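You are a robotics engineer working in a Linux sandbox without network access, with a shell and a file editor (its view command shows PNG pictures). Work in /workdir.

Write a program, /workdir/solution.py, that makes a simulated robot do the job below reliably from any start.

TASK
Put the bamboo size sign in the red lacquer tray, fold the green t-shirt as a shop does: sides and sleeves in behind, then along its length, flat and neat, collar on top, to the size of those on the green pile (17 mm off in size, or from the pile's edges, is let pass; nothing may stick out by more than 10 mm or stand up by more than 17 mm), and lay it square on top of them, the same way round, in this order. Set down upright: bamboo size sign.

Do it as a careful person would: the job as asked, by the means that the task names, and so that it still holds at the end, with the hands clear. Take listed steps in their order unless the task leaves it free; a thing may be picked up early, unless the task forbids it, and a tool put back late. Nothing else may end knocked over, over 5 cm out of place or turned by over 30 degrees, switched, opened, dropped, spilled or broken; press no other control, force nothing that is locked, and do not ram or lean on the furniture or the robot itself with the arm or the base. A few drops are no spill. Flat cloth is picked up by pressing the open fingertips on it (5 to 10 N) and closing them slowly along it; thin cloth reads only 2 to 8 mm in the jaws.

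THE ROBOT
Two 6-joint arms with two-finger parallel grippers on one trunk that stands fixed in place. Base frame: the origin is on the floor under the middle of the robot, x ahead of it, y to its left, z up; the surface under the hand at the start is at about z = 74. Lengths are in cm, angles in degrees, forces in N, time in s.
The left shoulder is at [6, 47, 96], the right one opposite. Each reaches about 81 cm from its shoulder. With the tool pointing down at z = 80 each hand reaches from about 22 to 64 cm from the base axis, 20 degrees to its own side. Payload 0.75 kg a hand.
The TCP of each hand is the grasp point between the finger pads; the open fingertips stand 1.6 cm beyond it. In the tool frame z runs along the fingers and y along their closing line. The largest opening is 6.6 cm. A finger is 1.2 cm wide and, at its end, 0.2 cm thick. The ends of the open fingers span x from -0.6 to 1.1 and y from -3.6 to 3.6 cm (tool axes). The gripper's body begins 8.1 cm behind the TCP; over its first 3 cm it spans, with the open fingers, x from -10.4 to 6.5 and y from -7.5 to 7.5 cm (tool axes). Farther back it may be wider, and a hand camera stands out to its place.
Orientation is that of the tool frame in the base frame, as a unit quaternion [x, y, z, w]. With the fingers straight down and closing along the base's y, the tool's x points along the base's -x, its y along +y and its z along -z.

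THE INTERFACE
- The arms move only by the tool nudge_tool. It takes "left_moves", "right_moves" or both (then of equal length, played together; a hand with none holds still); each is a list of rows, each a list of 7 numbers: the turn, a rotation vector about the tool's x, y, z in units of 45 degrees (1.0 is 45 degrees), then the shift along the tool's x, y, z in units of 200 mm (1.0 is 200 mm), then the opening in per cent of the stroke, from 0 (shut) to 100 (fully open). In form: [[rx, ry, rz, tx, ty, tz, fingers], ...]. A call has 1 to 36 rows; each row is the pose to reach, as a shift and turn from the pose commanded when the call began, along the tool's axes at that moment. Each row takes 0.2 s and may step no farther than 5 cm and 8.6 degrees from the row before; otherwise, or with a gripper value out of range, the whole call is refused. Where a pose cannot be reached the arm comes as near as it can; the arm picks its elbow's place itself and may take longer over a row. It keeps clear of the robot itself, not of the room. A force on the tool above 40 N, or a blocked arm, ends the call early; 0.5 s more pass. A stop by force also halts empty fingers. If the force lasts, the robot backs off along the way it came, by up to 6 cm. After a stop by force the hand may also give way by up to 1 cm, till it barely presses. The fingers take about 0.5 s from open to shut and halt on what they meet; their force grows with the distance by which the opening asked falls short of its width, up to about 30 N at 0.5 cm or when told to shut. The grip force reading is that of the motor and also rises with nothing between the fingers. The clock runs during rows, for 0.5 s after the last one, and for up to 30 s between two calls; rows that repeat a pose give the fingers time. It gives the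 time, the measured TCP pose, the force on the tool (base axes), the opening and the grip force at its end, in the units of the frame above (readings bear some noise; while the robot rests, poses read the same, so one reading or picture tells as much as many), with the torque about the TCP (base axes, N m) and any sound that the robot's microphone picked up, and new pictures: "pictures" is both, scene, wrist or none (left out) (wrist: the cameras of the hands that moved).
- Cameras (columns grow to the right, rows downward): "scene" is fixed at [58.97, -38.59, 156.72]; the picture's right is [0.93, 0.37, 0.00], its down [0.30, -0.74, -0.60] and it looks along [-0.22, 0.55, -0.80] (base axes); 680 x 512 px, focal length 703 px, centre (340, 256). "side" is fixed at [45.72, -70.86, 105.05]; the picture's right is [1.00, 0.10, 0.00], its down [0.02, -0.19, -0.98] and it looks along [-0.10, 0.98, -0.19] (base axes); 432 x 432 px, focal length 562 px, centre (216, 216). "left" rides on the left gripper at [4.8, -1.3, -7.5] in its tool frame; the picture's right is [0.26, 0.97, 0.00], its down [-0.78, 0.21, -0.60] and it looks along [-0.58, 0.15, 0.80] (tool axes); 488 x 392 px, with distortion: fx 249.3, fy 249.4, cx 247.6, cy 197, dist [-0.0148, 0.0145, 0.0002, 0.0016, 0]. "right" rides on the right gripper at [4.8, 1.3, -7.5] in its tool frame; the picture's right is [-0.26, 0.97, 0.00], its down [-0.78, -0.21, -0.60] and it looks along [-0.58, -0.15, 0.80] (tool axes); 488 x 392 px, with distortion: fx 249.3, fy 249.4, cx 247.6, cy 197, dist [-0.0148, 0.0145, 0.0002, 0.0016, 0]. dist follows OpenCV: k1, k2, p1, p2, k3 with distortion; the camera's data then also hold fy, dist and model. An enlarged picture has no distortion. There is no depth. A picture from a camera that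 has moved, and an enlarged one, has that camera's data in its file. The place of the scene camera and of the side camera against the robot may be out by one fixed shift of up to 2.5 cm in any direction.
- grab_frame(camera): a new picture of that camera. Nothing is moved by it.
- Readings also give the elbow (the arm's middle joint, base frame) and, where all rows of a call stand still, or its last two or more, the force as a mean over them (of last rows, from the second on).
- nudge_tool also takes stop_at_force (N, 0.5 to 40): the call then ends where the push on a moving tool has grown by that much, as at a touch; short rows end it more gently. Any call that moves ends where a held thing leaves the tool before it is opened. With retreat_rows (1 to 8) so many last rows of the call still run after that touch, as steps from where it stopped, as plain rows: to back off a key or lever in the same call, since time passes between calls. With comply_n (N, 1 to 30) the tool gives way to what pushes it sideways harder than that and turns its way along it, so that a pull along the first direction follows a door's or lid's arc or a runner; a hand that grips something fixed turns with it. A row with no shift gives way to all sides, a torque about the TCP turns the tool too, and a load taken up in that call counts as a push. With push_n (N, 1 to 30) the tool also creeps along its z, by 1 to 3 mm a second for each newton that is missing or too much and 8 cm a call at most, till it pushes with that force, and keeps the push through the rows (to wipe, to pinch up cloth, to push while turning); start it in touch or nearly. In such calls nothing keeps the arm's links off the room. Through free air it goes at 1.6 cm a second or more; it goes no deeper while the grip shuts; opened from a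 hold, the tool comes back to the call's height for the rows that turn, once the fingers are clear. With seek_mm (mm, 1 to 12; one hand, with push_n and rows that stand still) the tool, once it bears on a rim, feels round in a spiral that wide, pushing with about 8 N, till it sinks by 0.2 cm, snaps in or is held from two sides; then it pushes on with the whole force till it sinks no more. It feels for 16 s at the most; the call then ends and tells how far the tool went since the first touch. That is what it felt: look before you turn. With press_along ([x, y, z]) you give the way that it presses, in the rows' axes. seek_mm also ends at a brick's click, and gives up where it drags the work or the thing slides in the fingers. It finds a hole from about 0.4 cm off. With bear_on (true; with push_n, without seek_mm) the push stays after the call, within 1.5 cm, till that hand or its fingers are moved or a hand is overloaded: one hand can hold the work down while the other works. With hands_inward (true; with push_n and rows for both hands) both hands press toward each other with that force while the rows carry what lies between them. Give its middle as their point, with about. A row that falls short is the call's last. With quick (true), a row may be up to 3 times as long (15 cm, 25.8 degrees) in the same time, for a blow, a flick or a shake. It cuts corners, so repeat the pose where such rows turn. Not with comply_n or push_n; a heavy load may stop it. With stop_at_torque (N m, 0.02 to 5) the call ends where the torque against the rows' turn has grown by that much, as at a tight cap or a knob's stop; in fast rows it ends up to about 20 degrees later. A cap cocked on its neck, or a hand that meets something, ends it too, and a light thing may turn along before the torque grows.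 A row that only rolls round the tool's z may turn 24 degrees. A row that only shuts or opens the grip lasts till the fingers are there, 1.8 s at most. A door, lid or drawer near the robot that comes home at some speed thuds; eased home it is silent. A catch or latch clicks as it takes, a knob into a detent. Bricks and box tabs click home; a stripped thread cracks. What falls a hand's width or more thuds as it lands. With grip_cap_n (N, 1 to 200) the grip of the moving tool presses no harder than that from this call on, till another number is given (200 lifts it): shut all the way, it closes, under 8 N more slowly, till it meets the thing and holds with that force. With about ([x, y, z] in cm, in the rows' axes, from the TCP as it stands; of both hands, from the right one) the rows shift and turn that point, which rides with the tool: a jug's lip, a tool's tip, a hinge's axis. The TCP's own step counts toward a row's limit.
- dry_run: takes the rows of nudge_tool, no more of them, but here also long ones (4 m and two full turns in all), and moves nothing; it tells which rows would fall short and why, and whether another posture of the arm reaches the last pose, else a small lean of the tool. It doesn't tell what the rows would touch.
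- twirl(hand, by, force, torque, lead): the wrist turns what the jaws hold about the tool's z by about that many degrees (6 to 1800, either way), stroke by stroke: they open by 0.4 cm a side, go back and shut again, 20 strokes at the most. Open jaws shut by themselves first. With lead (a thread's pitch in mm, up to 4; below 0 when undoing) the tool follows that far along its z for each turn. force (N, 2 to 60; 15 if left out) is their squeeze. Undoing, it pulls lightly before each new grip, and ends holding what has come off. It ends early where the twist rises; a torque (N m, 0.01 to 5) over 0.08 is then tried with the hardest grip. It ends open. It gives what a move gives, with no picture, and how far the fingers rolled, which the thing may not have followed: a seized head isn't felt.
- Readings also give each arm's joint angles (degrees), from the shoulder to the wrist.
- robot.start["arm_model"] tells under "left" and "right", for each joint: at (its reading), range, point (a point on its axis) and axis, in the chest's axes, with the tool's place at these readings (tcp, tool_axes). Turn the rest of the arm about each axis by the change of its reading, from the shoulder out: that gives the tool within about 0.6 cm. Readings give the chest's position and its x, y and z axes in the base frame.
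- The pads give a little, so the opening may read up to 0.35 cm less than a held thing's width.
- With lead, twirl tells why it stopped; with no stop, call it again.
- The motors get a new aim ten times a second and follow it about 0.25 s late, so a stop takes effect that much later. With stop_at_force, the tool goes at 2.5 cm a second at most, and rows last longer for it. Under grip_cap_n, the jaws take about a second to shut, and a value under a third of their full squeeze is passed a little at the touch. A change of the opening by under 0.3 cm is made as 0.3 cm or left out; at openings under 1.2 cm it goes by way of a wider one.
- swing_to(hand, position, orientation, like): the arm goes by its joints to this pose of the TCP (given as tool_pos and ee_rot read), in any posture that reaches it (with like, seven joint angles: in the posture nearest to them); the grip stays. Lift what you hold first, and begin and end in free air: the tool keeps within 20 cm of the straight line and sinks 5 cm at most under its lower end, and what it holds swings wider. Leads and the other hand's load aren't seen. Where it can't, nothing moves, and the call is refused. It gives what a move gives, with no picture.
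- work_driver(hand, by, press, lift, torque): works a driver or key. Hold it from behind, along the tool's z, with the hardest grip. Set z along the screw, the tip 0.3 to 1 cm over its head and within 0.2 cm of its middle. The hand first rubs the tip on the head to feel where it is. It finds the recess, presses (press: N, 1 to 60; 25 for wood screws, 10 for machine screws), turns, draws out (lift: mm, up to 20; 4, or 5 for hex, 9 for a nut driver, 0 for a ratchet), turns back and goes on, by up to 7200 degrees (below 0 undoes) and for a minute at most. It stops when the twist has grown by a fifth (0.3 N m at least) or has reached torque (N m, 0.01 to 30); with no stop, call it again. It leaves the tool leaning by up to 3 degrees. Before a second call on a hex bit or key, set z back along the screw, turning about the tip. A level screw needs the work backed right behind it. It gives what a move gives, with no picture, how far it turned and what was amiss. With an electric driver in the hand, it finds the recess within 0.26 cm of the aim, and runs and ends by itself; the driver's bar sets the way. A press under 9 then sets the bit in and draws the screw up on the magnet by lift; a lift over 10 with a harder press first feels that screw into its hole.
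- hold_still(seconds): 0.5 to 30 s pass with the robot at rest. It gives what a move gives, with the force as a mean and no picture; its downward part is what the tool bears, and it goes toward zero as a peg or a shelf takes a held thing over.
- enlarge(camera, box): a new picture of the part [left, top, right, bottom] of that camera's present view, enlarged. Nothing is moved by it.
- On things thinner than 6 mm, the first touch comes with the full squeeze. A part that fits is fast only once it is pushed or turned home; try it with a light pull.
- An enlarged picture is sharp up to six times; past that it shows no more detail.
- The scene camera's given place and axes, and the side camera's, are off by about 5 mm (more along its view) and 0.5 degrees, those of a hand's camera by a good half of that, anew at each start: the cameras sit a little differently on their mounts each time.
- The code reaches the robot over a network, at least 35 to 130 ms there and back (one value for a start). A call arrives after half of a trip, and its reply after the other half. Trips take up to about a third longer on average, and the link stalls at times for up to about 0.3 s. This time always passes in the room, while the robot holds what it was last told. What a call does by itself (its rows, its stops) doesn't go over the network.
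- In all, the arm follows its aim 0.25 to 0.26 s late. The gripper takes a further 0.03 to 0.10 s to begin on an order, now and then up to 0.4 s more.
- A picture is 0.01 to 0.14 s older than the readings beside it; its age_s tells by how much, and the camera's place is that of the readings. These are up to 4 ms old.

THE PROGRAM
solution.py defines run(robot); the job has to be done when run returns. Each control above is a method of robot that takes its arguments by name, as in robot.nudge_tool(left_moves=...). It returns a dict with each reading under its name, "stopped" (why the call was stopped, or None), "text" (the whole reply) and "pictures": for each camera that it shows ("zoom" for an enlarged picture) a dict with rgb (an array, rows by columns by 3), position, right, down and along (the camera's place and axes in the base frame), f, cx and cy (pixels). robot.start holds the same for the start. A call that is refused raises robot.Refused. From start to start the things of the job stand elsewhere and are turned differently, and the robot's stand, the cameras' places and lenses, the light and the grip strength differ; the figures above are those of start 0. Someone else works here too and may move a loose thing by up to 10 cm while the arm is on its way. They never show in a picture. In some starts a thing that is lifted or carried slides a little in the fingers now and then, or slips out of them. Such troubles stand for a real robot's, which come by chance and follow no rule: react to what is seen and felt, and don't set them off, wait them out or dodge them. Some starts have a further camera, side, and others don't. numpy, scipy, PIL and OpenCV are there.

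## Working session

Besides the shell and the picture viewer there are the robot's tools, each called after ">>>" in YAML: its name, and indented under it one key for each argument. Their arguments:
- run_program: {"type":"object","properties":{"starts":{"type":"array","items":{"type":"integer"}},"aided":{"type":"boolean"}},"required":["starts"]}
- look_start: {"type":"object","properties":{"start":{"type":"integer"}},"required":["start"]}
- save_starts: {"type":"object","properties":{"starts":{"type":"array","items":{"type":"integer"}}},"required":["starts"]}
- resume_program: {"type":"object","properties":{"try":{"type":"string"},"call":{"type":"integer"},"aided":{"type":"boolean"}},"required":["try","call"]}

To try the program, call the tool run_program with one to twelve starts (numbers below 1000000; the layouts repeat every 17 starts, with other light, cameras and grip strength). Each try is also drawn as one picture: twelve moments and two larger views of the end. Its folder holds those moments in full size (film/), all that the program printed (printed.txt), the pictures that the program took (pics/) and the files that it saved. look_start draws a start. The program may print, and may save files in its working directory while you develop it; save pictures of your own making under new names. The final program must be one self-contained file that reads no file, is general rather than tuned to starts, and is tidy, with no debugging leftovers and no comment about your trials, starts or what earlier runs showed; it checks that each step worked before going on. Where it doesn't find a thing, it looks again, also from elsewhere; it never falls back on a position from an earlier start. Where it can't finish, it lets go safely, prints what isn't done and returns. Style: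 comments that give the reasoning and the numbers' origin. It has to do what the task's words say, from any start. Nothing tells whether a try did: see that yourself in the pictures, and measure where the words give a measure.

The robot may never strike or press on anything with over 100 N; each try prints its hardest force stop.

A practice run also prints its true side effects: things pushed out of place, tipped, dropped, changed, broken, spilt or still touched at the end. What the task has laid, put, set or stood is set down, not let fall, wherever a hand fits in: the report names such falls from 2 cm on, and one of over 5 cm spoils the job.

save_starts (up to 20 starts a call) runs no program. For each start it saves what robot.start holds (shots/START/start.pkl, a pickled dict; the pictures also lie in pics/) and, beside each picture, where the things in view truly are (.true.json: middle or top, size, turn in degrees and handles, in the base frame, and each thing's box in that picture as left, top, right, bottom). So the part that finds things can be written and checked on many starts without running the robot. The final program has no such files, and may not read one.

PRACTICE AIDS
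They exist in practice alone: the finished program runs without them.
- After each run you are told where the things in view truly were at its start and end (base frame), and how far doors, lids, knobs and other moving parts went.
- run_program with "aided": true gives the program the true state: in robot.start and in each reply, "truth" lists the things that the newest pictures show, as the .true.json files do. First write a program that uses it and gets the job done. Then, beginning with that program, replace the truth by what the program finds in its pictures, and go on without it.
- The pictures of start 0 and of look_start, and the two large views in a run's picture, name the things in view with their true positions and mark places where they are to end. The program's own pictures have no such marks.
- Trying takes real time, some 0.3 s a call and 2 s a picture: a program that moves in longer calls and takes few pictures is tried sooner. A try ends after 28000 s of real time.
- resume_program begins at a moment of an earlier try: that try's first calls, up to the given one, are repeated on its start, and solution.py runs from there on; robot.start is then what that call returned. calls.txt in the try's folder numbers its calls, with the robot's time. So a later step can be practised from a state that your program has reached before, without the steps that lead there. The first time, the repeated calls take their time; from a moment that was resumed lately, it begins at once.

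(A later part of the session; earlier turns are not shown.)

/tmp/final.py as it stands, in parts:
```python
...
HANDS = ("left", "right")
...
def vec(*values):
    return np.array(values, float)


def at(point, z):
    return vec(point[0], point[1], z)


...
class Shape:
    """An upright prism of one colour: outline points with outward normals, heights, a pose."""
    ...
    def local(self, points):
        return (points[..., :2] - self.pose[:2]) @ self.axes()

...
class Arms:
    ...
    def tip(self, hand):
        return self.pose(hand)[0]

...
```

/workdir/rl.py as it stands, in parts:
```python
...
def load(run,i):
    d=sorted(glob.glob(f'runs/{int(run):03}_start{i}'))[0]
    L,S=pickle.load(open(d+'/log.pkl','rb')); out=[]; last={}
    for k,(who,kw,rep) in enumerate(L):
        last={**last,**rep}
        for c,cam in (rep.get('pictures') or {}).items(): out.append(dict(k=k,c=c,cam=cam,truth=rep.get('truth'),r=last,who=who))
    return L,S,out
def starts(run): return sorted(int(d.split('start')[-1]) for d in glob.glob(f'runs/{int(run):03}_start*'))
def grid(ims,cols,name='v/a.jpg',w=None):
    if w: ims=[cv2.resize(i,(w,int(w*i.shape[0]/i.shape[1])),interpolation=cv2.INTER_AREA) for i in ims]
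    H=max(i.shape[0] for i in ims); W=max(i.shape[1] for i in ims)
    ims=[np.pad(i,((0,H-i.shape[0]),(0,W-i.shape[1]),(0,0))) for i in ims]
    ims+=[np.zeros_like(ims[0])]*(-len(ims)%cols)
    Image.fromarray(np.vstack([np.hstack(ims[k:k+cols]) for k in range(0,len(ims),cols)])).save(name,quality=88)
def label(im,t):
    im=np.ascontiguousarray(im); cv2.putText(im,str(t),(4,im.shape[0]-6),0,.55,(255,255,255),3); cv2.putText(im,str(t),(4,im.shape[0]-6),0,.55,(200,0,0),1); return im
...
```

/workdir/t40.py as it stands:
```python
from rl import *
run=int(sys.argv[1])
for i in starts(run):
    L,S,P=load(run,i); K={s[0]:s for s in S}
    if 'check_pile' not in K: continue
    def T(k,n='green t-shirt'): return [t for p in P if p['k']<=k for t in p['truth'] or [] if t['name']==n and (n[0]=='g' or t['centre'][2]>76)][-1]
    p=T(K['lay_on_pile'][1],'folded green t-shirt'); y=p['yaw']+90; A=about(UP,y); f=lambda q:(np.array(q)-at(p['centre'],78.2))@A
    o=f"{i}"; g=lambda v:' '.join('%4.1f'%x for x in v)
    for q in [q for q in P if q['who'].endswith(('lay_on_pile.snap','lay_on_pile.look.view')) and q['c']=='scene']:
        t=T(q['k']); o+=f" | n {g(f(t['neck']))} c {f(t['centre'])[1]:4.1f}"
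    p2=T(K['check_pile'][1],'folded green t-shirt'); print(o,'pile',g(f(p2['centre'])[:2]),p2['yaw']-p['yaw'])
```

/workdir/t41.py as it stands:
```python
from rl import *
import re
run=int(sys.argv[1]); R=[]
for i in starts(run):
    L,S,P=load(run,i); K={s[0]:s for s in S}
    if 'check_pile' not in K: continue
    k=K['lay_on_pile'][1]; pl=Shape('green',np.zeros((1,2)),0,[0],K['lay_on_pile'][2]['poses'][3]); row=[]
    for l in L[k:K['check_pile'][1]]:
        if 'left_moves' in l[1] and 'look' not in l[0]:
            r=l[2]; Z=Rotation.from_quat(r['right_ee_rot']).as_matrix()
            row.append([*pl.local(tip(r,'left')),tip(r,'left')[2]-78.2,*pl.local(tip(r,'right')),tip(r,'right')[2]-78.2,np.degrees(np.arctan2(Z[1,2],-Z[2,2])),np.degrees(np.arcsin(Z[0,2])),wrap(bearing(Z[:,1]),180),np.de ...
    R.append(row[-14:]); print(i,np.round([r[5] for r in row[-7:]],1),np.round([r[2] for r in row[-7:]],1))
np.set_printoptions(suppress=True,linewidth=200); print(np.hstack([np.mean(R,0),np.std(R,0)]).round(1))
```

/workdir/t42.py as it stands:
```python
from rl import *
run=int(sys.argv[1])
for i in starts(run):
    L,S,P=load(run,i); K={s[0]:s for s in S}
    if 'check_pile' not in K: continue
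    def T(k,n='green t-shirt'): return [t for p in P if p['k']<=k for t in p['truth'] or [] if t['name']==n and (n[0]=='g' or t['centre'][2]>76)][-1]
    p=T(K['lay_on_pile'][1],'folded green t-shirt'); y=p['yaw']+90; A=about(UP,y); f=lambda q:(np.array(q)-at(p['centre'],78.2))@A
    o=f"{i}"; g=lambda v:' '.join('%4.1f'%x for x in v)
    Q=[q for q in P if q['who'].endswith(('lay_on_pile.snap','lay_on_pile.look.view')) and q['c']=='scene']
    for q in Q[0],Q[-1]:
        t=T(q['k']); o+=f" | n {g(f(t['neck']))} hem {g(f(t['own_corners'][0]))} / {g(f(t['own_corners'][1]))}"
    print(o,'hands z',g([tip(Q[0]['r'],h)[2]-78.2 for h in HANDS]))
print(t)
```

```bash
cd /workdir && head -3 t36.py t40.py t41.py t42.py t48.py | cut -c1-200; cat t48.py; python3 t48.py 22; python3 fin.py 21 x
```

```text
==> t36.py <==
from rl import *
import re,json
M=pickle.load(open('apex.pkl','rb')); R=[]

==> t40.py <==
from rl import *
run=int(sys.argv[1])
for i in starts(run):

==> t41.py <==
from rl import *
import re
run=int(sys.argv[1]); R=[]

==> t42.py <==
from rl import *
run=int(sys.argv[1])
for i in starts(run):

==> t48.py <==
from rl import *
import re
np.set_printoptions(suppress=True,linewidth=220,precision=2)
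from rl import *
import re
np.set_printoptions(suppress=True,linewidth=220,precision=2)
R=[]
for run in map(int,sys.argv[1:]):
  for i in starts(run):
    L,S,P=load(run,i); K={s[0]:s for s in S}; txt=open(f'runs/{run:03}_start{i}/log.txt').read()
    if 'check_pile' not in K: continue
    N=lambda n:[[np.array(eval(x)) for x in re.findall(r'\[.*?\]',l)] for l in txt.split('\n') if l.startswith('  # '+n)]
    def T(k,n='green t-shirt'): return [t for p in P if p['k']<=k for t in p['truth'] or [] if t['name']==n and (n[0]=='g' or t['centre'][2]>76)][-1]
    fr=lambda p:Shape('green',np.zeros((1,2)),0,[0],at(p['centre'],p['yaw']+90))
    p0=fr(T(K['lay_on_pile'][1],'folded green t-shirt')); p1=fr(T(1e9,'folded green t-shirt')); est=K['lay_on_pile'][2]['poses'][3]
    t=T(1e9); c=p1.local(np.array(t['corners'])); FL,NL,NR,FR=c[np.argsort(np.arctan2(*(c-c.mean(0)).T[::-1])%(2*np.pi))]
    he=[h[0] for h in N('hand error')[-4:]]; g=N('grips')[-1]
    r=[l[2] for l in L if l[0].endswith('lay_on_pile.let_go')][-1]; h=[p0.local(tip(r,H)+at(e,0)) for H,e in zip(HANDS,he)]
    R.append([i,*(est-p0.pose),he[0][0],he[1][0],he[2][0],he[3][0],g[0][0],g[1][0],h[0][0],h[1][0],(h[0][1]+h[1][1])/2,NL[0],NR[0],FL[0],FR[0],(NL[1]+NR[1])/2,(FL[1]+FR[1])/2,run])
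R=np.array(R); names='start dx dy dyaw plx prx klx krx gl gr hl hr hy NL NR FL FR ny fy run'.split(); print(names); print(R[-12:].round(1))
for r in set(R[:,-1]): print(R[R[:,-1]==r].mean(0)); R[R[:,-1]==r]-=R[R[:,-1]==r].mean(0)
print(R.std(0))
def reg(y,*x):
    X=R[:,[names.index(k) for k in x]]; Y=R[:,names.index(y)]; c=np.linalg.lstsq(X,Y,rcond=None)[0]; print(y,x,c,Y.std().round(2),'->',(Y-X@c).std().round(2))
reg('NL','hl'); reg('NR','hr'); reg('NL','hl','gl','plx','klx');reg('NR','hr','gr','prx','krx'); reg('NR','dx','dyaw'); reg('ny','hy'); reg('fy','hy','dyaw')
['start', 'dx', 'dy', 'dyaw', 'plx', 'prx', 'klx', 'krx', 'gl', 'gr', 'hl', 'hr', 'hy', 'NL', 'NR', 'FL', 'FR', 'ny', 'fy', 'run']
[[714.    0.1  -0.1   0.2   0.2   0.3   0.1   0.2   4.    4.4  -7.   -6.7  -0.6 -10.4 -10.8   9.1  10.    0.7   1.6  22. ]
 [715.    0.1  -0.4  -0.7   0.4   0.2   0.2   0.6   4.4   4.5  -7.2  -7.2  -0.3 -10.8 -11.1   9.1   9.5  -0.3   1.3  22. ]
 [718.   -0.1  -0.4   0.7  -0.2   0.    0.2   0.3   4.    4.1  -7.7  -7.1  -1.2 -10.7 -10.6   9.1  10.7  -0.7   0.6  22. ]
 [720.    0.5   0.2  -0.1   0.5   0.7   0.3   0.7   4.1   4.4  -7.   -6.6  -0.3 -11.   -9.4   8.9  10.9   0.3   2.2  22. ]
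 [722.    0.6   0.4  -1.    0.4   0.6   0.5   0.7   4.5   4.1  -7.1  -7.1   0.  -10.5 -11.8  10.9   8.7  -0.2  -2.2  22. ]
 [723.    0.2   0.2  -0.4   0.4   0.1   0.1  -0.1   4.4   3.9  -6.8  -6.5  -0.4 -10.3 -10.3   9.5  11.   -0.3   1.4  22. ]
 [726.   -0.1   0.1   0.4   0.   -0.   -0.2  -0.7   4.8   4.2  -7.4  -6.5  -0.6 -11.  -10.5   7.8  10.4  -0.6   1.9  22. ]
 [727.    0.6   0.1  -0.8   0.6   1.    0.5   0.4   4.3   4.4  -7.   -6.6  -0.3 -10.1 -11.2  10.6   9.8   0.1  -1.4  22. ]
 [729.   -0.    0.1  -0.7   0.1  -0.    0.3  -0.1   4.2   4.3  -7.1  -6.8  -0.1 -11.  -11.2   8.7   9.4  -0.2   1.3  22. ]
 [730.    0.   -0.2   0.2   0.2  -0.2   0.2   0.6   3.7   4.6  -7.5  -7.4  -0.2 -10.7 -11.3   8.2   8.5  -0.2   1.   22. ]]
[722.4    0.19   0.    -0.22   0.25   0.27   0.21   0.26   4.23   4.27  -7.16  -6.83  -0.39 -10.63 -10.83   9.18   9.89  -0.14   0.78  22.  ]
[5.35 0.26 0.25 0.54 0.22 0.35 0.2  0.42 0.28 0.21 0.27 0.3  0.33 0.3  0.62 0.91 0.83 0.38 1.37 0.  ]
NL ('hl',) [0.39] 0.3 -> 0.28
NR ('hr',) [1.21] 0.62 -> 0.51
NL ('hl', 'gl', 'plx', 'klx') [ 0.4  -0.14 -0.06  0.39] 0.3 -> 0.26
NR ('hr', 'gr', 'prx', 'krx') [ 3.96 -0.12 -2.16  2.25] 0.62 -> 0.34
NR ('dx', 'dyaw') [1.06 0.85] 0.62 -> 0.52
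ny ('hy',) [0.37] 0.38 -> 0.36
fy ('hy', 'dyaw') [1.71 2.23] 1.37 -> 1.1
612 FL[9.3 9.2] FR[ 8.2 -9.1] NL[-10.7   8.8] NR[-12.5  -7.9] neck[ 9.2 -0.8] ctr[-2.2  0.4] yaw -1 top 3.2 grip  hem 0.32/0.32
614 FL[9.4 8.9] FR[10.8 -8.5] NL[-10.8   8. ] NR[-10.9  -9.4] neck[10.7 -0.7] ctr[-1.3 -0.5] yaw 2 top 3.1 grip  hem 0.32/0.29
616 FL[9.5 9.1] FR[ 7.9 -9.8] NL[-10.3   8.9] NR[-12.5  -8.2] neck[ 9.4 -1.7] ctr[-1.8  0.1] yaw -2 top 3.4 grip  hem 0.36/0.36
617 FL[10.3  8.9] FR[ 7.9 -9.3] NL[-9.7  8.8] NR[-11.9  -8.5] neck[ 9.4 -1.4] ctr[-1.5 -0.3] yaw -1 top 3.3 grip  hem 0.29/0.43
619 FL[8.9 9.6] FR[ 8.5 -9.1] NL[-10.    8.9] NR[-10.9  -9. ] neck[9.8 1. ] ctr[-1.2  0. ] yaw 1 top 3.0 grip  hem 0.34/0.37
620 FL[10.   7.6] FR[  8.6 -10.3] NL[-10.4   8.1] NR[-11.8  -8. ] neck[ 9.7 -3.2] ctr[-1.6 -0.3] yaw -4 top 3.5 grip  hem 0.27/0.34
622 FL[9.4 7.2] FR[  7.  -10.5] NL[-9.8  8.7] NR[-12.8  -7.9] neck[ 8.7 -2.5] ctr[-2.2 -0.5] yaw -6 top 3.3 grip  hem 0.68/0.39
624 FL[ 9.  10.9] FR[ 9.6 -7.9] NL[-11.1   8.7] NR[-11.8  -8.2] neck[10.4  0.1] ctr[-1.6  0.9] yaw 3 top 3.2 grip  hem 0.38/0.32
625 FL[8.8 9. ] FR[ 7.9 -9.8] NL[-10.8   8.7] NR[-12.9  -8.4] neck[ 9.4 -1.9] ctr[-2.3 -0.2] yaw -2 top 3.0 grip  hem 0.42/0.7
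626 FL[9.8 8.2] FR[ 7.8 -9.4] NL[-10.3   8.6] NR[-11.8  -7.9] neck[ 9.6 -0.8] ctr[-1.6 -0.2] yaw -3 top 3.2 grip  hem 0.29/0.34
627 FL[8.3 8.8] FR[  6.8 -10.3] NL[-11.3   8.9] NR[-13.2  -8.1] neck[ 8.2 -1.4] ctr[-2.6  0. ] yaw -3 top 3.3 grip  hem 0.34/0.31
628 FL[8.9 8. ] FR[ 7.  -9.7] NL[-10.5   8.6] NR[-12.5  -8.6] neck[ 8.9 -1. ] ctr[-2.2 -0.8] yaw -2 top 3.4 grip  hem 0.34/0.31
```

```bash
cd /workdir && python3 ends.py 22 5 lay_on_pile.look:left:-1
```

```text
(no output)
```

View /workdir/v/a.jpg

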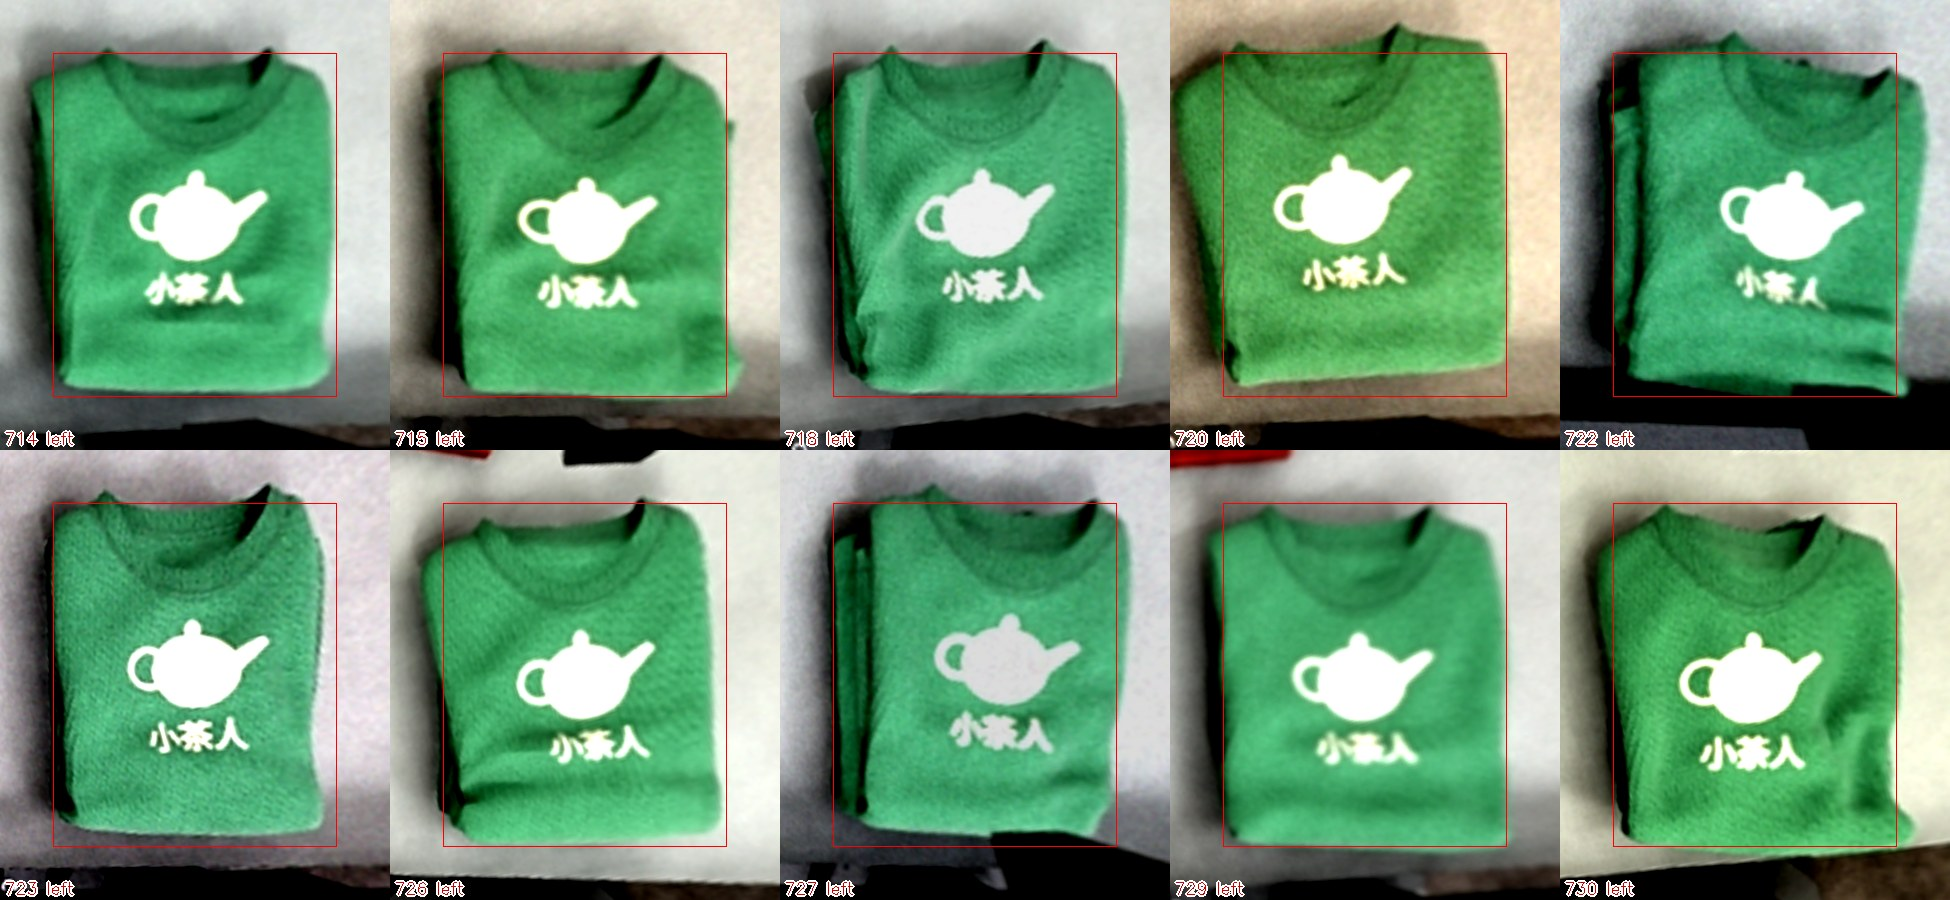

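```bash
cd /workdir && cat > t51.py <<'EOF'
from rl import *
import re
np.set_printoptions(suppress=True,linewidth=220,precision=1)
for run in map(int,sys.argv[1].split(',')):
  for i in list(map(int,sys.argv[2:])) or starts(run):
    L,S,P=load(run,i); K={s[0]:s for s in S}; txt=open(f'runs/{run:03}_start{i}/log.txt').read()
    if 'check_pile' not in K: continue
    def T(k,n='green t-shirt'): return [t for p in P if p['k']<=k for t in p['truth'] or [] if t['name']==n and (n[0]=='g' or t['centre'][2]>76)][-1]
    fr=lambda p:Shape('green',np.zeros((1,2)),0,[0],at(p['centre'],p['yaw']+90))
    k0,k1=K['lay_on_pile'][1],K['check_pile'][1]
    p0=fr(T(k0,'folded green t-shirt')); print('==',i,p0.pose,fr(T(k1,'folded green t-shirt')).pose)
    last=None
    for k in range(k0,k1+1):
        who,kw,r=L[k]
        if 'carry' in who or 'let_go' in who or who.endswith('shift') or who.endswith('reach'):
            if 'left_moves' in kw and last is not None or 'carry' in who:
                print('  ',k,who[-18:].ljust(18),*(f"{h[0]}{np.append(p0.local(tip(r,h)),tip(r,h)[2]-78.2)} w{r[h+'_width']}" for h in HANDS)); last=last or 0
        for t in (r.get('truth') or []) if r.get('pictures') and last is not None else []:
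            if t['name']=='green t-shirt' and (not last or np.abs(np.array(t['neck'])-last).max()>.05):
                last=t['neck']; c=p0.local(np.array(t['corners'])); c=c[np.argsort(np.arctan2(*(c-c.mean(0)).T[::-1])%(2*np.pi))]
                print('        neck',np.append(p0.local(vec(*last)),last[2]-78.2),'ctr',p0.local(vec(*t['centre'])),'FL NL NR FR',*c)
EOF
python3 t51.py 22 714 720 722 727
```

```text
== 714 [33.6 21.5 -2. ] [33.6 21.5 -2. ]
   133 n_pile.carry.reach l[ 13.2 -16.4  21.1] w0.73 r[ 12.8 -29.7  21.7] w0.7
   134 n_pile.carry.reach l[13.7  6.3 17.6] w0.7 r[13.3 -7.3 17.4] w0.66
   135 n_pile.carry.reach l[13.6  6.6 15.3] w0.7 r[13.6 -6.7 15.4] w0.66
        neck [15.2  0.3 -3.2] ctr [14.3  0.9] FL NL NR FR [16.  10.3] [11.6  9.5] [11.3 -7.2] [16.2 -7.2]
        neck [15.1  0.3 -3.2] ctr [14.3  0.9] FL NL NR FR [16.  10.3] [11.6  9.5] [11.2 -7.2] [16.2 -7.2]
   138 n_pile.carry.reach l[-1.3  6.7  7.2] w0.7 r[-1.  -7.1  7.1] w0.66
   139 n_pile.carry.reach l[-2.5  6.6  3.8] w0.7 r[-2.3 -7.1  4.2] w0.66
        neck [13.9  0.1 -1.3] ctr [3.8 0.6] FL NL NR FR [13.6 10.1] [-2.9  9.2] [-2.7 -8.5] [13.9 -7.9]
   142 n_pile.carry.reach l[-7.2  6.6  2. ] w0.73 r[-7.  -7.2  1.9] w0.66
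        neck [10.4  0.3  0.3] ctr [-0.5  0.8] FL NL NR FR [ 8.8 11.2] [-7.6  9.4] [-7.1 -8.6] [10.  -7.9]
   147 lay_on_pile.let_go l[-7.2  6.7  1.9] w3.01 r[-7.1 -7.1  1.9] w2.97
        neck [10.4  0.3  0.2] ctr [-0.5  0.8] FL NL NR FR [ 8.8 11.2] [-8.3  8.8] [-8.1 -8.3] [10.1 -7.9]
   149 _pile.let_go.shift l[-10.1   6.8   2.3] w3.01 r[-9.7 -7.5  2.5] w2.97
   150 _pile.let_go.shift l[-10.1   7.1   9. ] w3.01 r[-9.7 -7.3  8.7] w2.97
   153 .lay_on_pile.reach l[-7.6  6.5  5.5] w3.01 r[-8.3 -7.7  5.1] w2.97
   154 .lay_on_pile.shift l[-7.4  6.3  1.4] w2.06 r[-8.1 -6.9  0.7] w1.96
   155 .lay_on_pile.shift l[-7.7  6.5  7.5] w2.06 r[-8.2 -7.2  5. ] w1.96
        neck [10.4  0.2  0.2] ctr [-0.9  0.8] FL NL NR FR [ 8.8 11.1] [-10.6   8.9] [-10.7  -8. ] [10. -8.]
   158 on_pile.look.shift l[-7.7 17.5 19.7] w2.06 r[ -7.3 -17.1  18.4] w1.96
== 720 [33.5 21.7 -2. ] [33.5 21.7 -2. ]
   133 n_pile.carry.reach l[ 14.1 -18.7  20.1] w0.74 r[ 13.  -31.6  22.1] w0.76
   134 n_pile.carry.reach l[14.3  6.4 18. ] w0.74 r[13.7 -6.8 17.7] w0.74
   135 n_pile.carry.reach l[13.6  6.7 16. ] w0.74 r[13.8 -6.4 16. ] w0.74
        neck [16.5  1.5 -3.3] ctr [14.9  0.9] FL NL NR FR [16.7 11.4] [10.7  9.9] [13.3 -9.4] [18.8 -7.7]
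        neck [16.6  1.5 -3.3] ctr [14.9  0.9] FL NL NR FR [16.8 11.4] [10.8  9.9] [13.3 -9.4] [18.7 -7.9]
   138 n_pile.carry.reach l[-1.5  7.1  7.2] w0.74 r[-1.8 -6.5  7.5] w0.72
   139 n_pile.carry.reach l[-2.6  7.2  3.9] w0.74 r[-2.8 -6.4  3.9] w0.72
        neck [13.8  1.4 -3. ] ctr [4.4 1. ] FL NL NR FR [12.7 11.9] [-2.8 10.3] [-2.7 -9.1] [14.9 -8.4]
   142 n_pile.carry.reach l[-7.6  7.2  2. ] w0.74 r[-7.4 -6.6  1.9] w0.72
        neck [11.1  2.5  0.1] ctr [-0.1  1.2] FL NL NR FR [ 8.8 12.1] [-8.  10.1] [-6.9 -9.6] [11.4 -7.4]
   147 lay_on_pile.let_go l[-7.5  7.3  2. ] w3.02 r[-7.4 -6.8  1.7] w3.02
        neck [11.2  2.4  0.1] ctr [-0.   1.2] FL NL NR FR [ 8.9 12.1] [-8.6  9.3] [-7.9 -9.2] [11.4 -7.5]
   149 _pile.let_go.shift l[-10.4   7.6   2.3] w3.02 r[-9.8 -7.   2.1] w3.02
   150 _pile.let_go.shift l[-10.4   7.5   9. ] w3.02 r[-9.4 -6.9  8.6] w3.02
        neck [11.2  2.5  0.1] ctr [-0.3  1.1] FL NL NR FR [ 8.8 12.1] [-11.1   8.8] [-9.4 -9.3] [11.4 -7.4]
   153 .lay_on_pile.reach l[-7.8  6.9  5.4] w3.02 r[-8.3 -7.6  4.3] w3.02
   154 .lay_on_pile.shift l[-7.2  6.6  1.4] w1.94 r[-8.  -6.7  1.1] w2.02
   155 .lay_on_pile.shift l[-7.4  6.9  7.5] w1.94 r[-8.  -6.8  5.4] w2.02
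        neck [11.2  2.4  0.1] ctr [-0.3  1.2] FL NL NR FR [ 8.8 12.1] [-11.1   8.9] [-9.6 -9.3] [11.4 -7.5]
   158 on_pile.look.shift l[-7.6 17.2 19.5] w1.94 r[ -6.9 -17.1  19.1] w2.02
== 722 [30.4 22.7  2. ] [30.4 22.7  2. ]
   132 n_pile.carry.reach l[ 14.7 -17.9  21.8] w0.73 r[ 14.2 -31.2  22.3] w0.81
   133 n_pile.carry.reach l[13.7  5.9 18.2] w0.7 r[13.8 -7.6 17.7] w0.76
   134 n_pile.carry.reach l[14.1  5.9 15.9] w0.7 r[14.1 -7.2 16. ] w0.76
        neck [17.6 -3.2 -2.4] ctr [14.6 -0.6] FL NL NR FR [17.   7.1] [12.   8.2] [12. -9.] [15.9 -9.6]
   137 n_pile.carry.reach l[-1.2  6.6  7.4] w0.7 r[-1.3 -7.3  6.1] w0.76
   138 n_pile.carry.reach l[-2.6  6.5  3.6] w0.7 r[-2.8 -7.5  3.8] w0.76
        neck [13.7 -3.3 -1.7] ctr [ 3.5 -0.5] FL NL NR FR [13.8  7.6] [-3.3  8.5] [-3.6 -9.3] [ 14.  -10.1]
   141 n_pile.carry.reach l[-7.5  6.9  1.9] w0.73 r[-7.7 -7.1  2.8] w0.73
        neck [10.1 -4.4  0.2] ctr [-1.  -0.8] FL NL NR FR [10.9  6.6] [-7.7  8.6] [-8.2 -8.8] [  8.8 -11.1]
   146 lay_on_pile.let_go l[-7.5  6.9  1.8] w3.0 r[-7.7 -7.1  2.8] w3.05
        neck [10.2 -4.4  0.2] ctr [-1.1 -0.8] FL NL NR FR [10.9  6.6] [-7.8  8.8] [-8.6 -8.8] [  8.9 -11.1]
   148 _pile.let_go.shift l[-9.8  6.9  2.2] w3.0 r[-10.3  -7.1   3.5] w3.05
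   149 _pile.let_go.shift l[-9.8  7.1  8.8] w3.0 r[-10.1  -7.3   9.9] w3.05
   152 .lay_on_pile.reach l[-7.7  6.8  6.4] w3.0 r[-8.3 -7.3  7. ] w3.05
   153 .lay_on_pile.shift l[-7.5  6.8  2.5] w2.02 r[-7.8 -6.4  2.4] w1.97
   154 .lay_on_pile.shift l[-7.6  7.1  8.7] w2.02 r[-8.1 -6.6  7.4] w1.97
   157 on_pile.look.shift l[-7.3 17.6 20.8] w2.02 r[ -8.3 -16.8  20.5] w1.97
== 727 [33.3 21.8  1. ] [33.3 21.8  1. ]
   132 n_pile.carry.reach l[ 13.2 -18.7  20.3] w0.79 r[ 12.5 -31.3  22.1] w0.76
   133 n_pile.carry.reach l[14.2  5.8 18. ] w0.76 r[13.9 -6.8 18. ] w0.76
   134 n_pile.carry.reach l[13.8  6.  15.7] w0.76 r[13.6 -6.4 15.3] w0.76
        neck [15.6 -0.6 -3.4] ctr [14.3 -0. ] FL NL NR FR [16.9  8.1] [11.8  8.2] [12.4 -8.3] [15.9 -8.5]
   137 n_pile.carry.reach l[-1.5  6.2  7.2] w0.76 r[-1.9 -6.3  6.1] w0.76
   138 n_pile.carry.reach l[-2.6  6.3  3.8] w0.76 r[-3.  -6.2  4.2] w0.76
        neck [13.6 -2.5 -1.5] ctr [ 3.3 -0.7] FL NL NR FR [14.3  6.9] [-3.1  7.8] [-3.  -8.4] [13.5 -9.6]
   141 n_pile.carry.reach l[-7.5  6.4  1.8] w0.76 r[-7.5 -6.   3.3] w0.76
        neck [10.3 -2.8  0.1] ctr [-0.8 -0.7] FL NL NR FR [10.6  6.9] [-7.5  7.8] [-7.1 -8.8] [  9.7 -10. ]
   146 lay_on_pile.let_go l[-7.6  6.4  1.9] w3.06 r[-7.5 -6.   3.3] w3.02
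        neck [10.4 -2.8  0.1] ctr [-0.8 -0.7] FL NL NR FR [10.6  6.9] [-8.2  7.5] [-8.3 -8. ] [  9.7 -10. ]
   148 _pile.let_go.shift l[-10.2   6.4   2.2] w3.06 r[-10.2  -6.    4. ] w3.02
   149 _pile.let_go.shift l[-10.4   6.6   8.8] w3.06 r[-9.9 -6.2 10.3] w3.02
   152 .lay_on_pile.reach l[-7.5  5.8  5.4] w3.06 r[-8.2 -6.1  6.2] w3.02
   153 .lay_on_pile.shift l[-7.3  5.7  1.3] w1.98 r[-7.9 -5.2  1.3] w2.02
   154 .lay_on_pile.shift l[-7.6  5.8  7.4] w1.98 r[-8.  -5.6  5.5] w2.02
        neck [10.3 -2.8  0.1] ctr [-1.1 -0.8] FL NL NR FR [10.5  6.9] [-10.2   7.7] [-11.2  -7.8] [ 9.7 -9.9]
   157 on_pile.look.shift l[-7.2 16.5 19.4] w1.98 r[ -7.7 -15.8  19. ] w2.02
```

```bash
cd /workdir && python3 - <<'EOF'
from rl import *
ims=[]
for i in (720,722,727,730):
    L,S,P=load(22,i)
    k=[k for k,l in enumerate(L) if l[0].endswith('lay_on_pile.let_go')][0]
    for p in P:
        if k-4<=p['k']<k and p['c']!='side': ims.append(label(p['cam']['rgb'].copy(),f"{i} {p['c']} {p['k']}"))
grid(ims,3,w=480)
EOF
```

```text
(no output)
```

View /workdir/v/a.jpg

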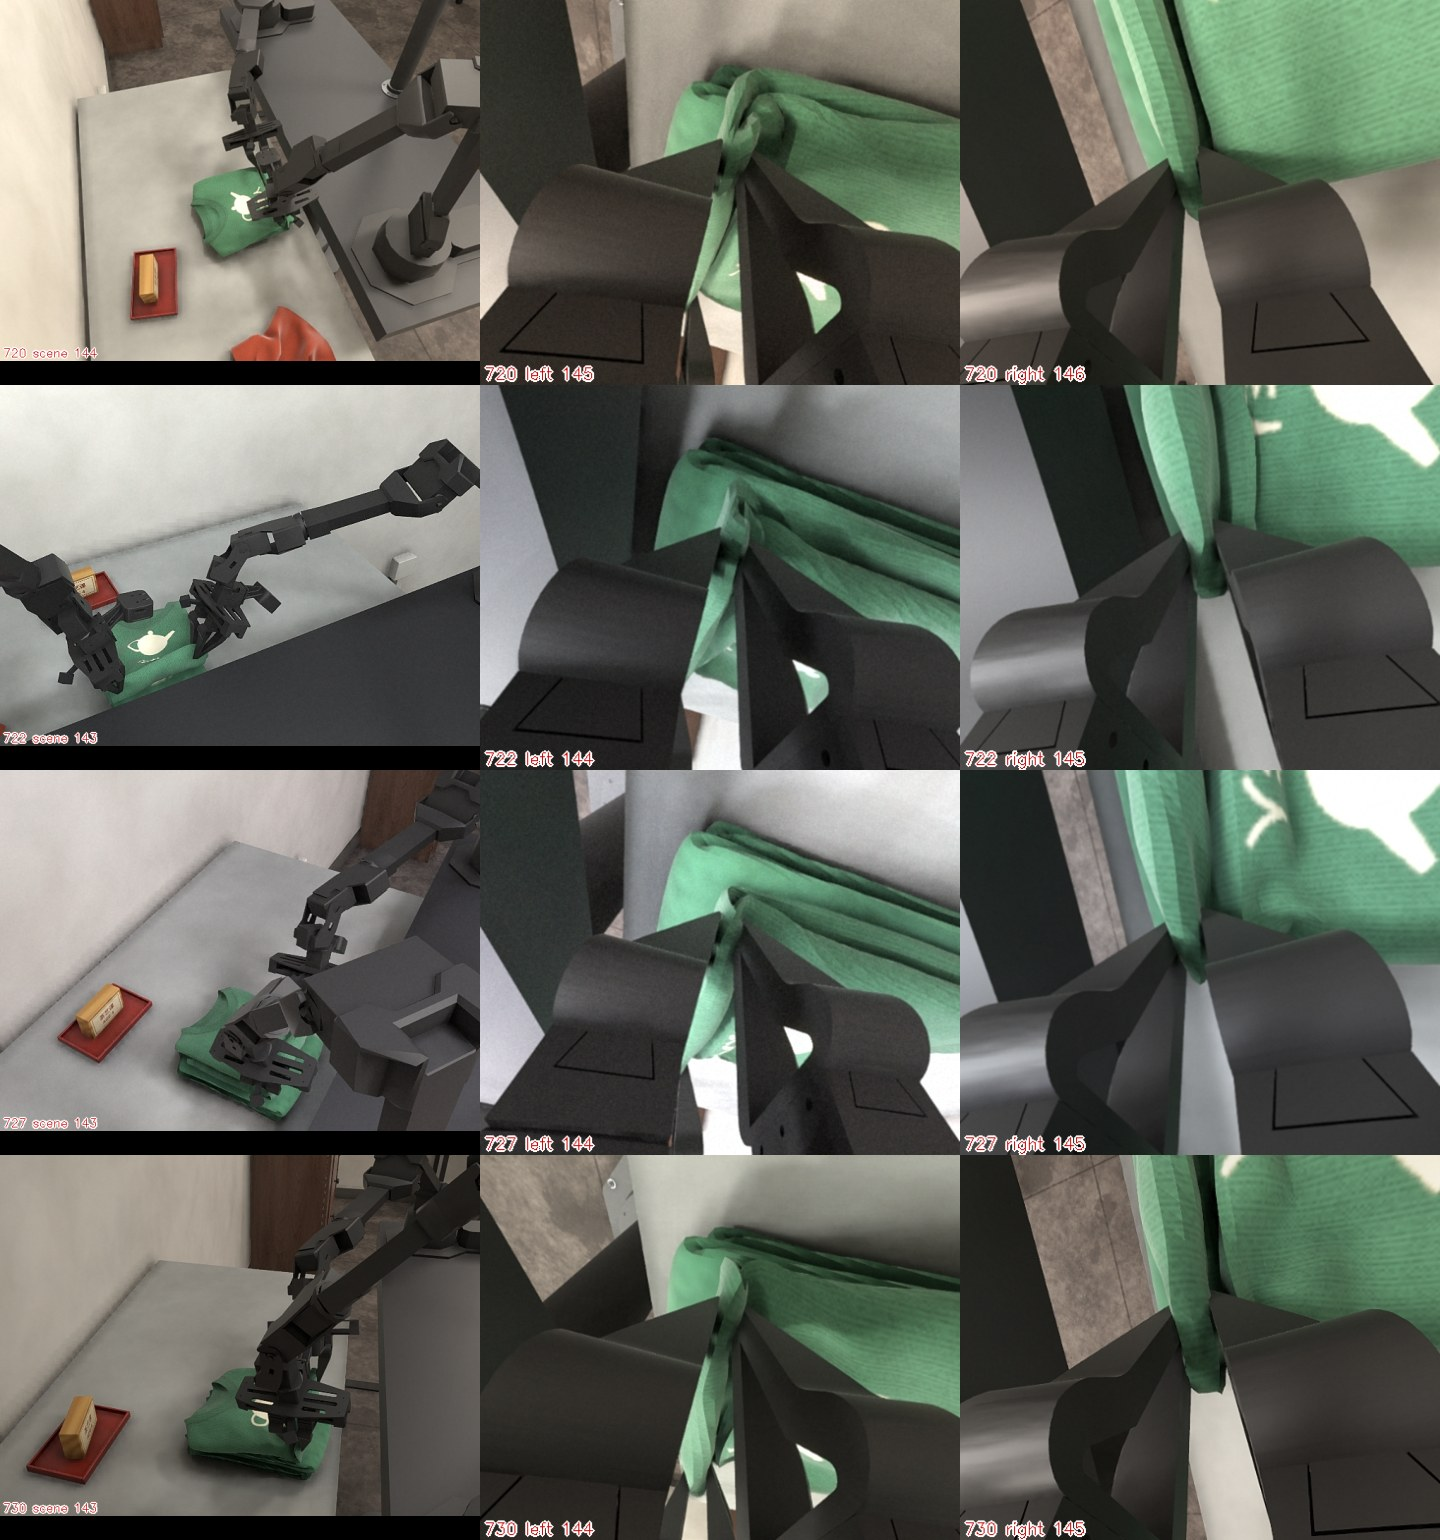

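```bash
cd /workdir && cat > t52.py <<'EOF'
from rl import *
import re
np.set_printoptions(suppress=True,linewidth=250,precision=1)
R=[]
for run in map(int,sys.argv[1].split(',')):
  for i in starts(run):
    L,S,P=load(run,i); K={s[0]:s for s in S}; txt=open(f'runs/{run:03}_start{i}/log.txt').read()
    if 'check_pile' not in K: continue
    N=lambda n:[[np.array(eval(x)) for x in re.findall(r'\[.*?\]',l)] for l in txt.split('\n') if l.startswith('  # '+n)]
    def T(k,n='green t-shirt'): return [t for p in P if p['k']<=k for t in p['truth'] or [] if t['name']==n and (n[0]=='g' or t['centre'][2]>76)][-1]
    fr=lambda p:Shape('green',np.zeros((1,2)),0,[0],at(p['centre'],p['yaw']+90))
    k0,k1=K['lay_on_pile'][1],K['check_pile'][1]
    p0=fr(T(k0,'folded green t-shirt'))
    ks=[k for k in range(k0,k1) if 'carry' in L[k][0]]
    he=[h[0] for h in N('hand error')[-4:]]; g=N('grips')[-1]
    pk=Shape('green',np.zeros((1,2)),0,[0],N('packet')[-1][0])
    n0=-pk.local(vec(*T(k0)['neck']))[1]
    d=[np.append(p0.local(tip(L[k][2],'right')+at(he[1],0))-p0.local(tip(L[k][2],'left')+at(he[0],0)),tip(L[k][2],'right')[2]-tip(L[k][2],'left')[2]) for k in ks]
    ny=[p0.local(vec(*T(k+2)['neck']))[1]-p0.local((tip(L[k][2],'right')+tip(L[k][2],'left')+at(he[0]+he[1],0))/2)[1] for k in ks]
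    t=T(k1); c=p0.local(np.array(t['corners'])); FL,NL,NR,FR=c[np.argsort(np.arctan2(*(c-c.mean(0)).T[::-1])%(2*np.pi))]
    R.append([i,p0.yaw,n0,g[1][0]-g[0][0],he[1][2]-he[0][2],ny[2],ny[4],ny[5],(FL[1]+FR[1])/2,FL[1]-FR[1],NR[0]-NL[0],*[d[j][2] for j in (2,3,4,5)],*[d[j][0] for j in (2,3,4,5)],run])
R=np.array(R); names='start pyaw n0 dg dez n2 n4 n5 fy fw dn z2 z3 z4 z5 x2 x3 x4 x5 run'.split(); print(' '+' '.join(n.rjust(5) for n in names)); print(R)
def reg(y,*x):
    X=np.c_[R[:,[names.index(k) for k in x]],np.ones(len(R))]; Y=R[:,names.index(y)]; c=np.linalg.lstsq(X,Y,rcond=None)[0]; print(y,x,c.round(2).tolist(),Y.std().round(2),'->',(Y-X@c).std().round(2))
for k in names[1:]: reg('fy',k)
reg('n2','n0','dg','z2','dez'); reg('fy','n2','x3'); reg('fy','n2','x3','z3');reg('fy','n0','dg','z2','dez','x3','z3'); reg('fy','n0','x4','z5'); reg('fy','n0','dg','x4','z5')
EOF
python3 t52.py 21,22
```

```text
 start  pyaw    n0    dg   dez    n2    n4    n5    fy    fw    dn    z2    z3    z4    z5    x2    x3    x4    x5   run
[[612.   -1.    0.    0.   -0.2  -0.6  -1.2  -1.1   0.1  18.2  -1.8   0.2  -0.6  -0.8   0.5  -0.5  -0.9  -1.1  -0.8  21. ]
 [614.    1.   -0.2  -0.6  -0.2  -1.   -1.9  -2.    0.   17.4  -0.4  -1.    0.4  -0.4   1.   -1.4  -0.5  -0.6  -0.8  21. ]
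 [616.   -4.    0.1   0.5  -0.1  -0.9  -1.9  -1.8  -0.3  18.9  -2.1  -0.3  -0.6   0.2   0.2  -0.6  -0.8  -0.7  -0.8  21. ]
 [617.   -2.    0.2  -0.    0.1   0.5  -0.7  -0.9  -0.2  18.2  -2.2  -1.2   0.4  -0.8   1.2  -0.8  -0.7  -0.7  -0.7  21. ]
 [619.   -8.    1.5  -0.    0.2   0.8   0.2   0.3   0.4  18.8  -0.8  -0.1  -0.4  -0.2   0.2  -0.4  -0.5  -0.8  -0.4  21. ]
 [620.    2.   -1.1  -0.   -0.9  -1.6  -1.8  -1.8  -1.4  17.9  -1.4   0.1  -0.3  -1.2   0.2  -0.1  -0.6  -0.4  -0.5  21. ]
 [622.    0.    0.2  -0.2  -0.7  -0.4  -3.1  -3.1  -1.7  17.7  -3.   -1.2   0.8   0.4   0.6  -0.5  -0.7  -1.   -0.4  21. ]
 [624.    2.   -0.5   0.1  -0.4   0.   -0.8  -0.7   1.5  18.8  -0.7   1.    0.5   0.4   0.3  -0.3  -1.   -1.1  -0.8  21. ]
 [625.    1.   -0.2   0.2  -0.2   1.   -1.9  -1.9  -0.4  18.9  -2.1  -0.8   0.2   0.6   0.6  -0.4  -0.9  -0.8  -0.6  21. ]
 [626.   -2.    0.3  -0.3  -0.8   1.5   0.6   0.7  -0.6  17.7  -1.5  -0.2   0.4  -1.3   0.9  -0.2  -0.6  -0.5  -0.3  21. ]
 [627.   -4.    0.5  -0.   -0.3   0.1  -0.    0.1  -0.8  19.1  -1.9  -0.2  -0.1  -1.1   0.9  -0.4  -0.8  -0.6  -0.4  21. ]
 [628.   -4.    1.    1.1   0.    0.3  -1.9  -2.2  -0.8  17.8  -2.   -1.2   0.7   0.5   0.7  -0.4  -0.9  -1.2  -0.5  21. ]
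 [714.   -2.    0.    0.3  -0.5   0.8   0.7   0.9   1.6  19.1  -0.1   0.1  -0.    0.3  -0.1   0.2   0.5   0.3   0.3  22. ]
 [715.    0.    0.7   0.1  -0.9   1.3   0.5   0.7   1.2  18.   -0.6  -0.4  -1.2   0.6   0.8   0.1   0.3   0.3   0.1  22. ]
 [718.   -5.    0.2   0.1  -0.5   0.6   1.    1.9   0.7  18.1  -0.1  -0.3  -0.1   0.3   0.1   0.5   0.2   0.2   0.5  22. ]
 [720.   -2.   -0.    0.3  -0.3   1.8   1.5   2.7   2.3  19.6   1.5  -0.    0.3   0.   -0.1   0.4  -0.1   0.    0.4  22. ]
 [722.    2.   -1.4  -0.4  -0.7  -2.7  -2.9  -4.4  -2.2  17.7  -1.1   0.1  -1.3   0.2   0.9   0.3   0.1   0.1   0.   22. ]
 [723.   -1.   -0.4  -0.5  -0.1   1.1  -1.    0.9   1.4  15.9  -0.1  -0.8   1.    0.3  -0.2   0.3  -0.1   0.2   0.3  22. ]
 [726.    1.   -0.9  -0.6  -0.3   1.1  -0.    1.5   1.8  17.    0.5  -0.1   0.3   0.6   0.2   0.3   0.3   0.4   1.   22. ]
 [727.    1.   -0.9   0.1  -0.8   0.1  -2.1  -2.5  -1.5  16.8  -1.1  -0.3  -1.1   0.4   1.5   0.1   0.   -0.    0.3  22. ]
 [729.   -4.    0.6   0.1  -0.1   0.7  -0.1   1.    1.2  18.9  -0.4  -0.5  -0.4   0.6   0.2   0.2   0.    0.1   0.3  22. ]
 [730.   -5.    1.1   0.9  -0.    0.7   0.3   0.7   1.   18.6  -0.7  -0.8  -0.1   0.5  -0.1   0.4   0.2   0.3   0.1  22. ]]
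fy ('pyaw',) [-0.09, -0.0] 1.23 -> 1.2
fy ('n0',) [0.4, 0.13] 1.23 -> 1.19
fy ('dg',) [0.17, 0.13] 1.23 -> 1.23
fy ('dez',) [1.21, 0.57] 1.23 -> 1.16
fy ('n2',) [0.79, -0.04] 1.23 -> 0.9
fy ('n4',) [0.72, 0.69] 1.23 -> 0.81
fy ('n5',) [0.59, 0.44] 1.23 -> 0.65
fy ('fy',) [1.0, 0.0] 1.23 -> 0.0
fy ('fw',) [0.32, -5.74] 1.23 -> 1.2
fy ('dn',) [0.91, 1.06] 1.23 -> 0.8
fy ('z2',) [0.51, 0.33] 1.23 -> 1.2
fy ('z3',) [0.53, 0.17] 1.23 -> 1.18
fy ('z4',) [0.67, 0.13] 1.23 -> 1.16
fy ('z5',) [-1.74, 0.96] 1.23 -> 0.94
fy ('x2',) [1.01, 0.28] 1.23 -> 1.14
fy ('x3',) [1.01, 0.48] 1.23 -> 1.13
fy ('x4',) [0.97, 0.48] 1.23 -> 1.11
fy ('x5',) [1.07, 0.32] 1.23 -> 1.1
fy ('run',) [1.1, -23.53] 1.23 -> 1.1
n2 ('n0', 'dg', 'z2', 'dez') [0.82, -0.33, 0.07, -0.03, 0.23] 1.05 -> 0.92
fy ('n2', 'x3') [0.73, 0.63, 0.18] 1.23 -> 0.85
fy ('n2', 'x3', 'z3') [0.62, 0.84, 0.36, 0.29] 1.23 -> 0.83
fy ('n0', 'dg', 'z2', 'dez', 'x3', 'z3') [0.45, 0.03, 1.33, 1.41, 1.79, 1.07, 1.74] 1.23 -> 0.65
fy ('n0', 'x4', 'z5') [0.35, 0.68, -1.4, 1.03] 1.23 -> 0.86
fy ('n0', 'dg', 'x4', 'z5') [0.49, -0.53, 0.63, -1.48, 1.07] 1.23 -> 0.84
```

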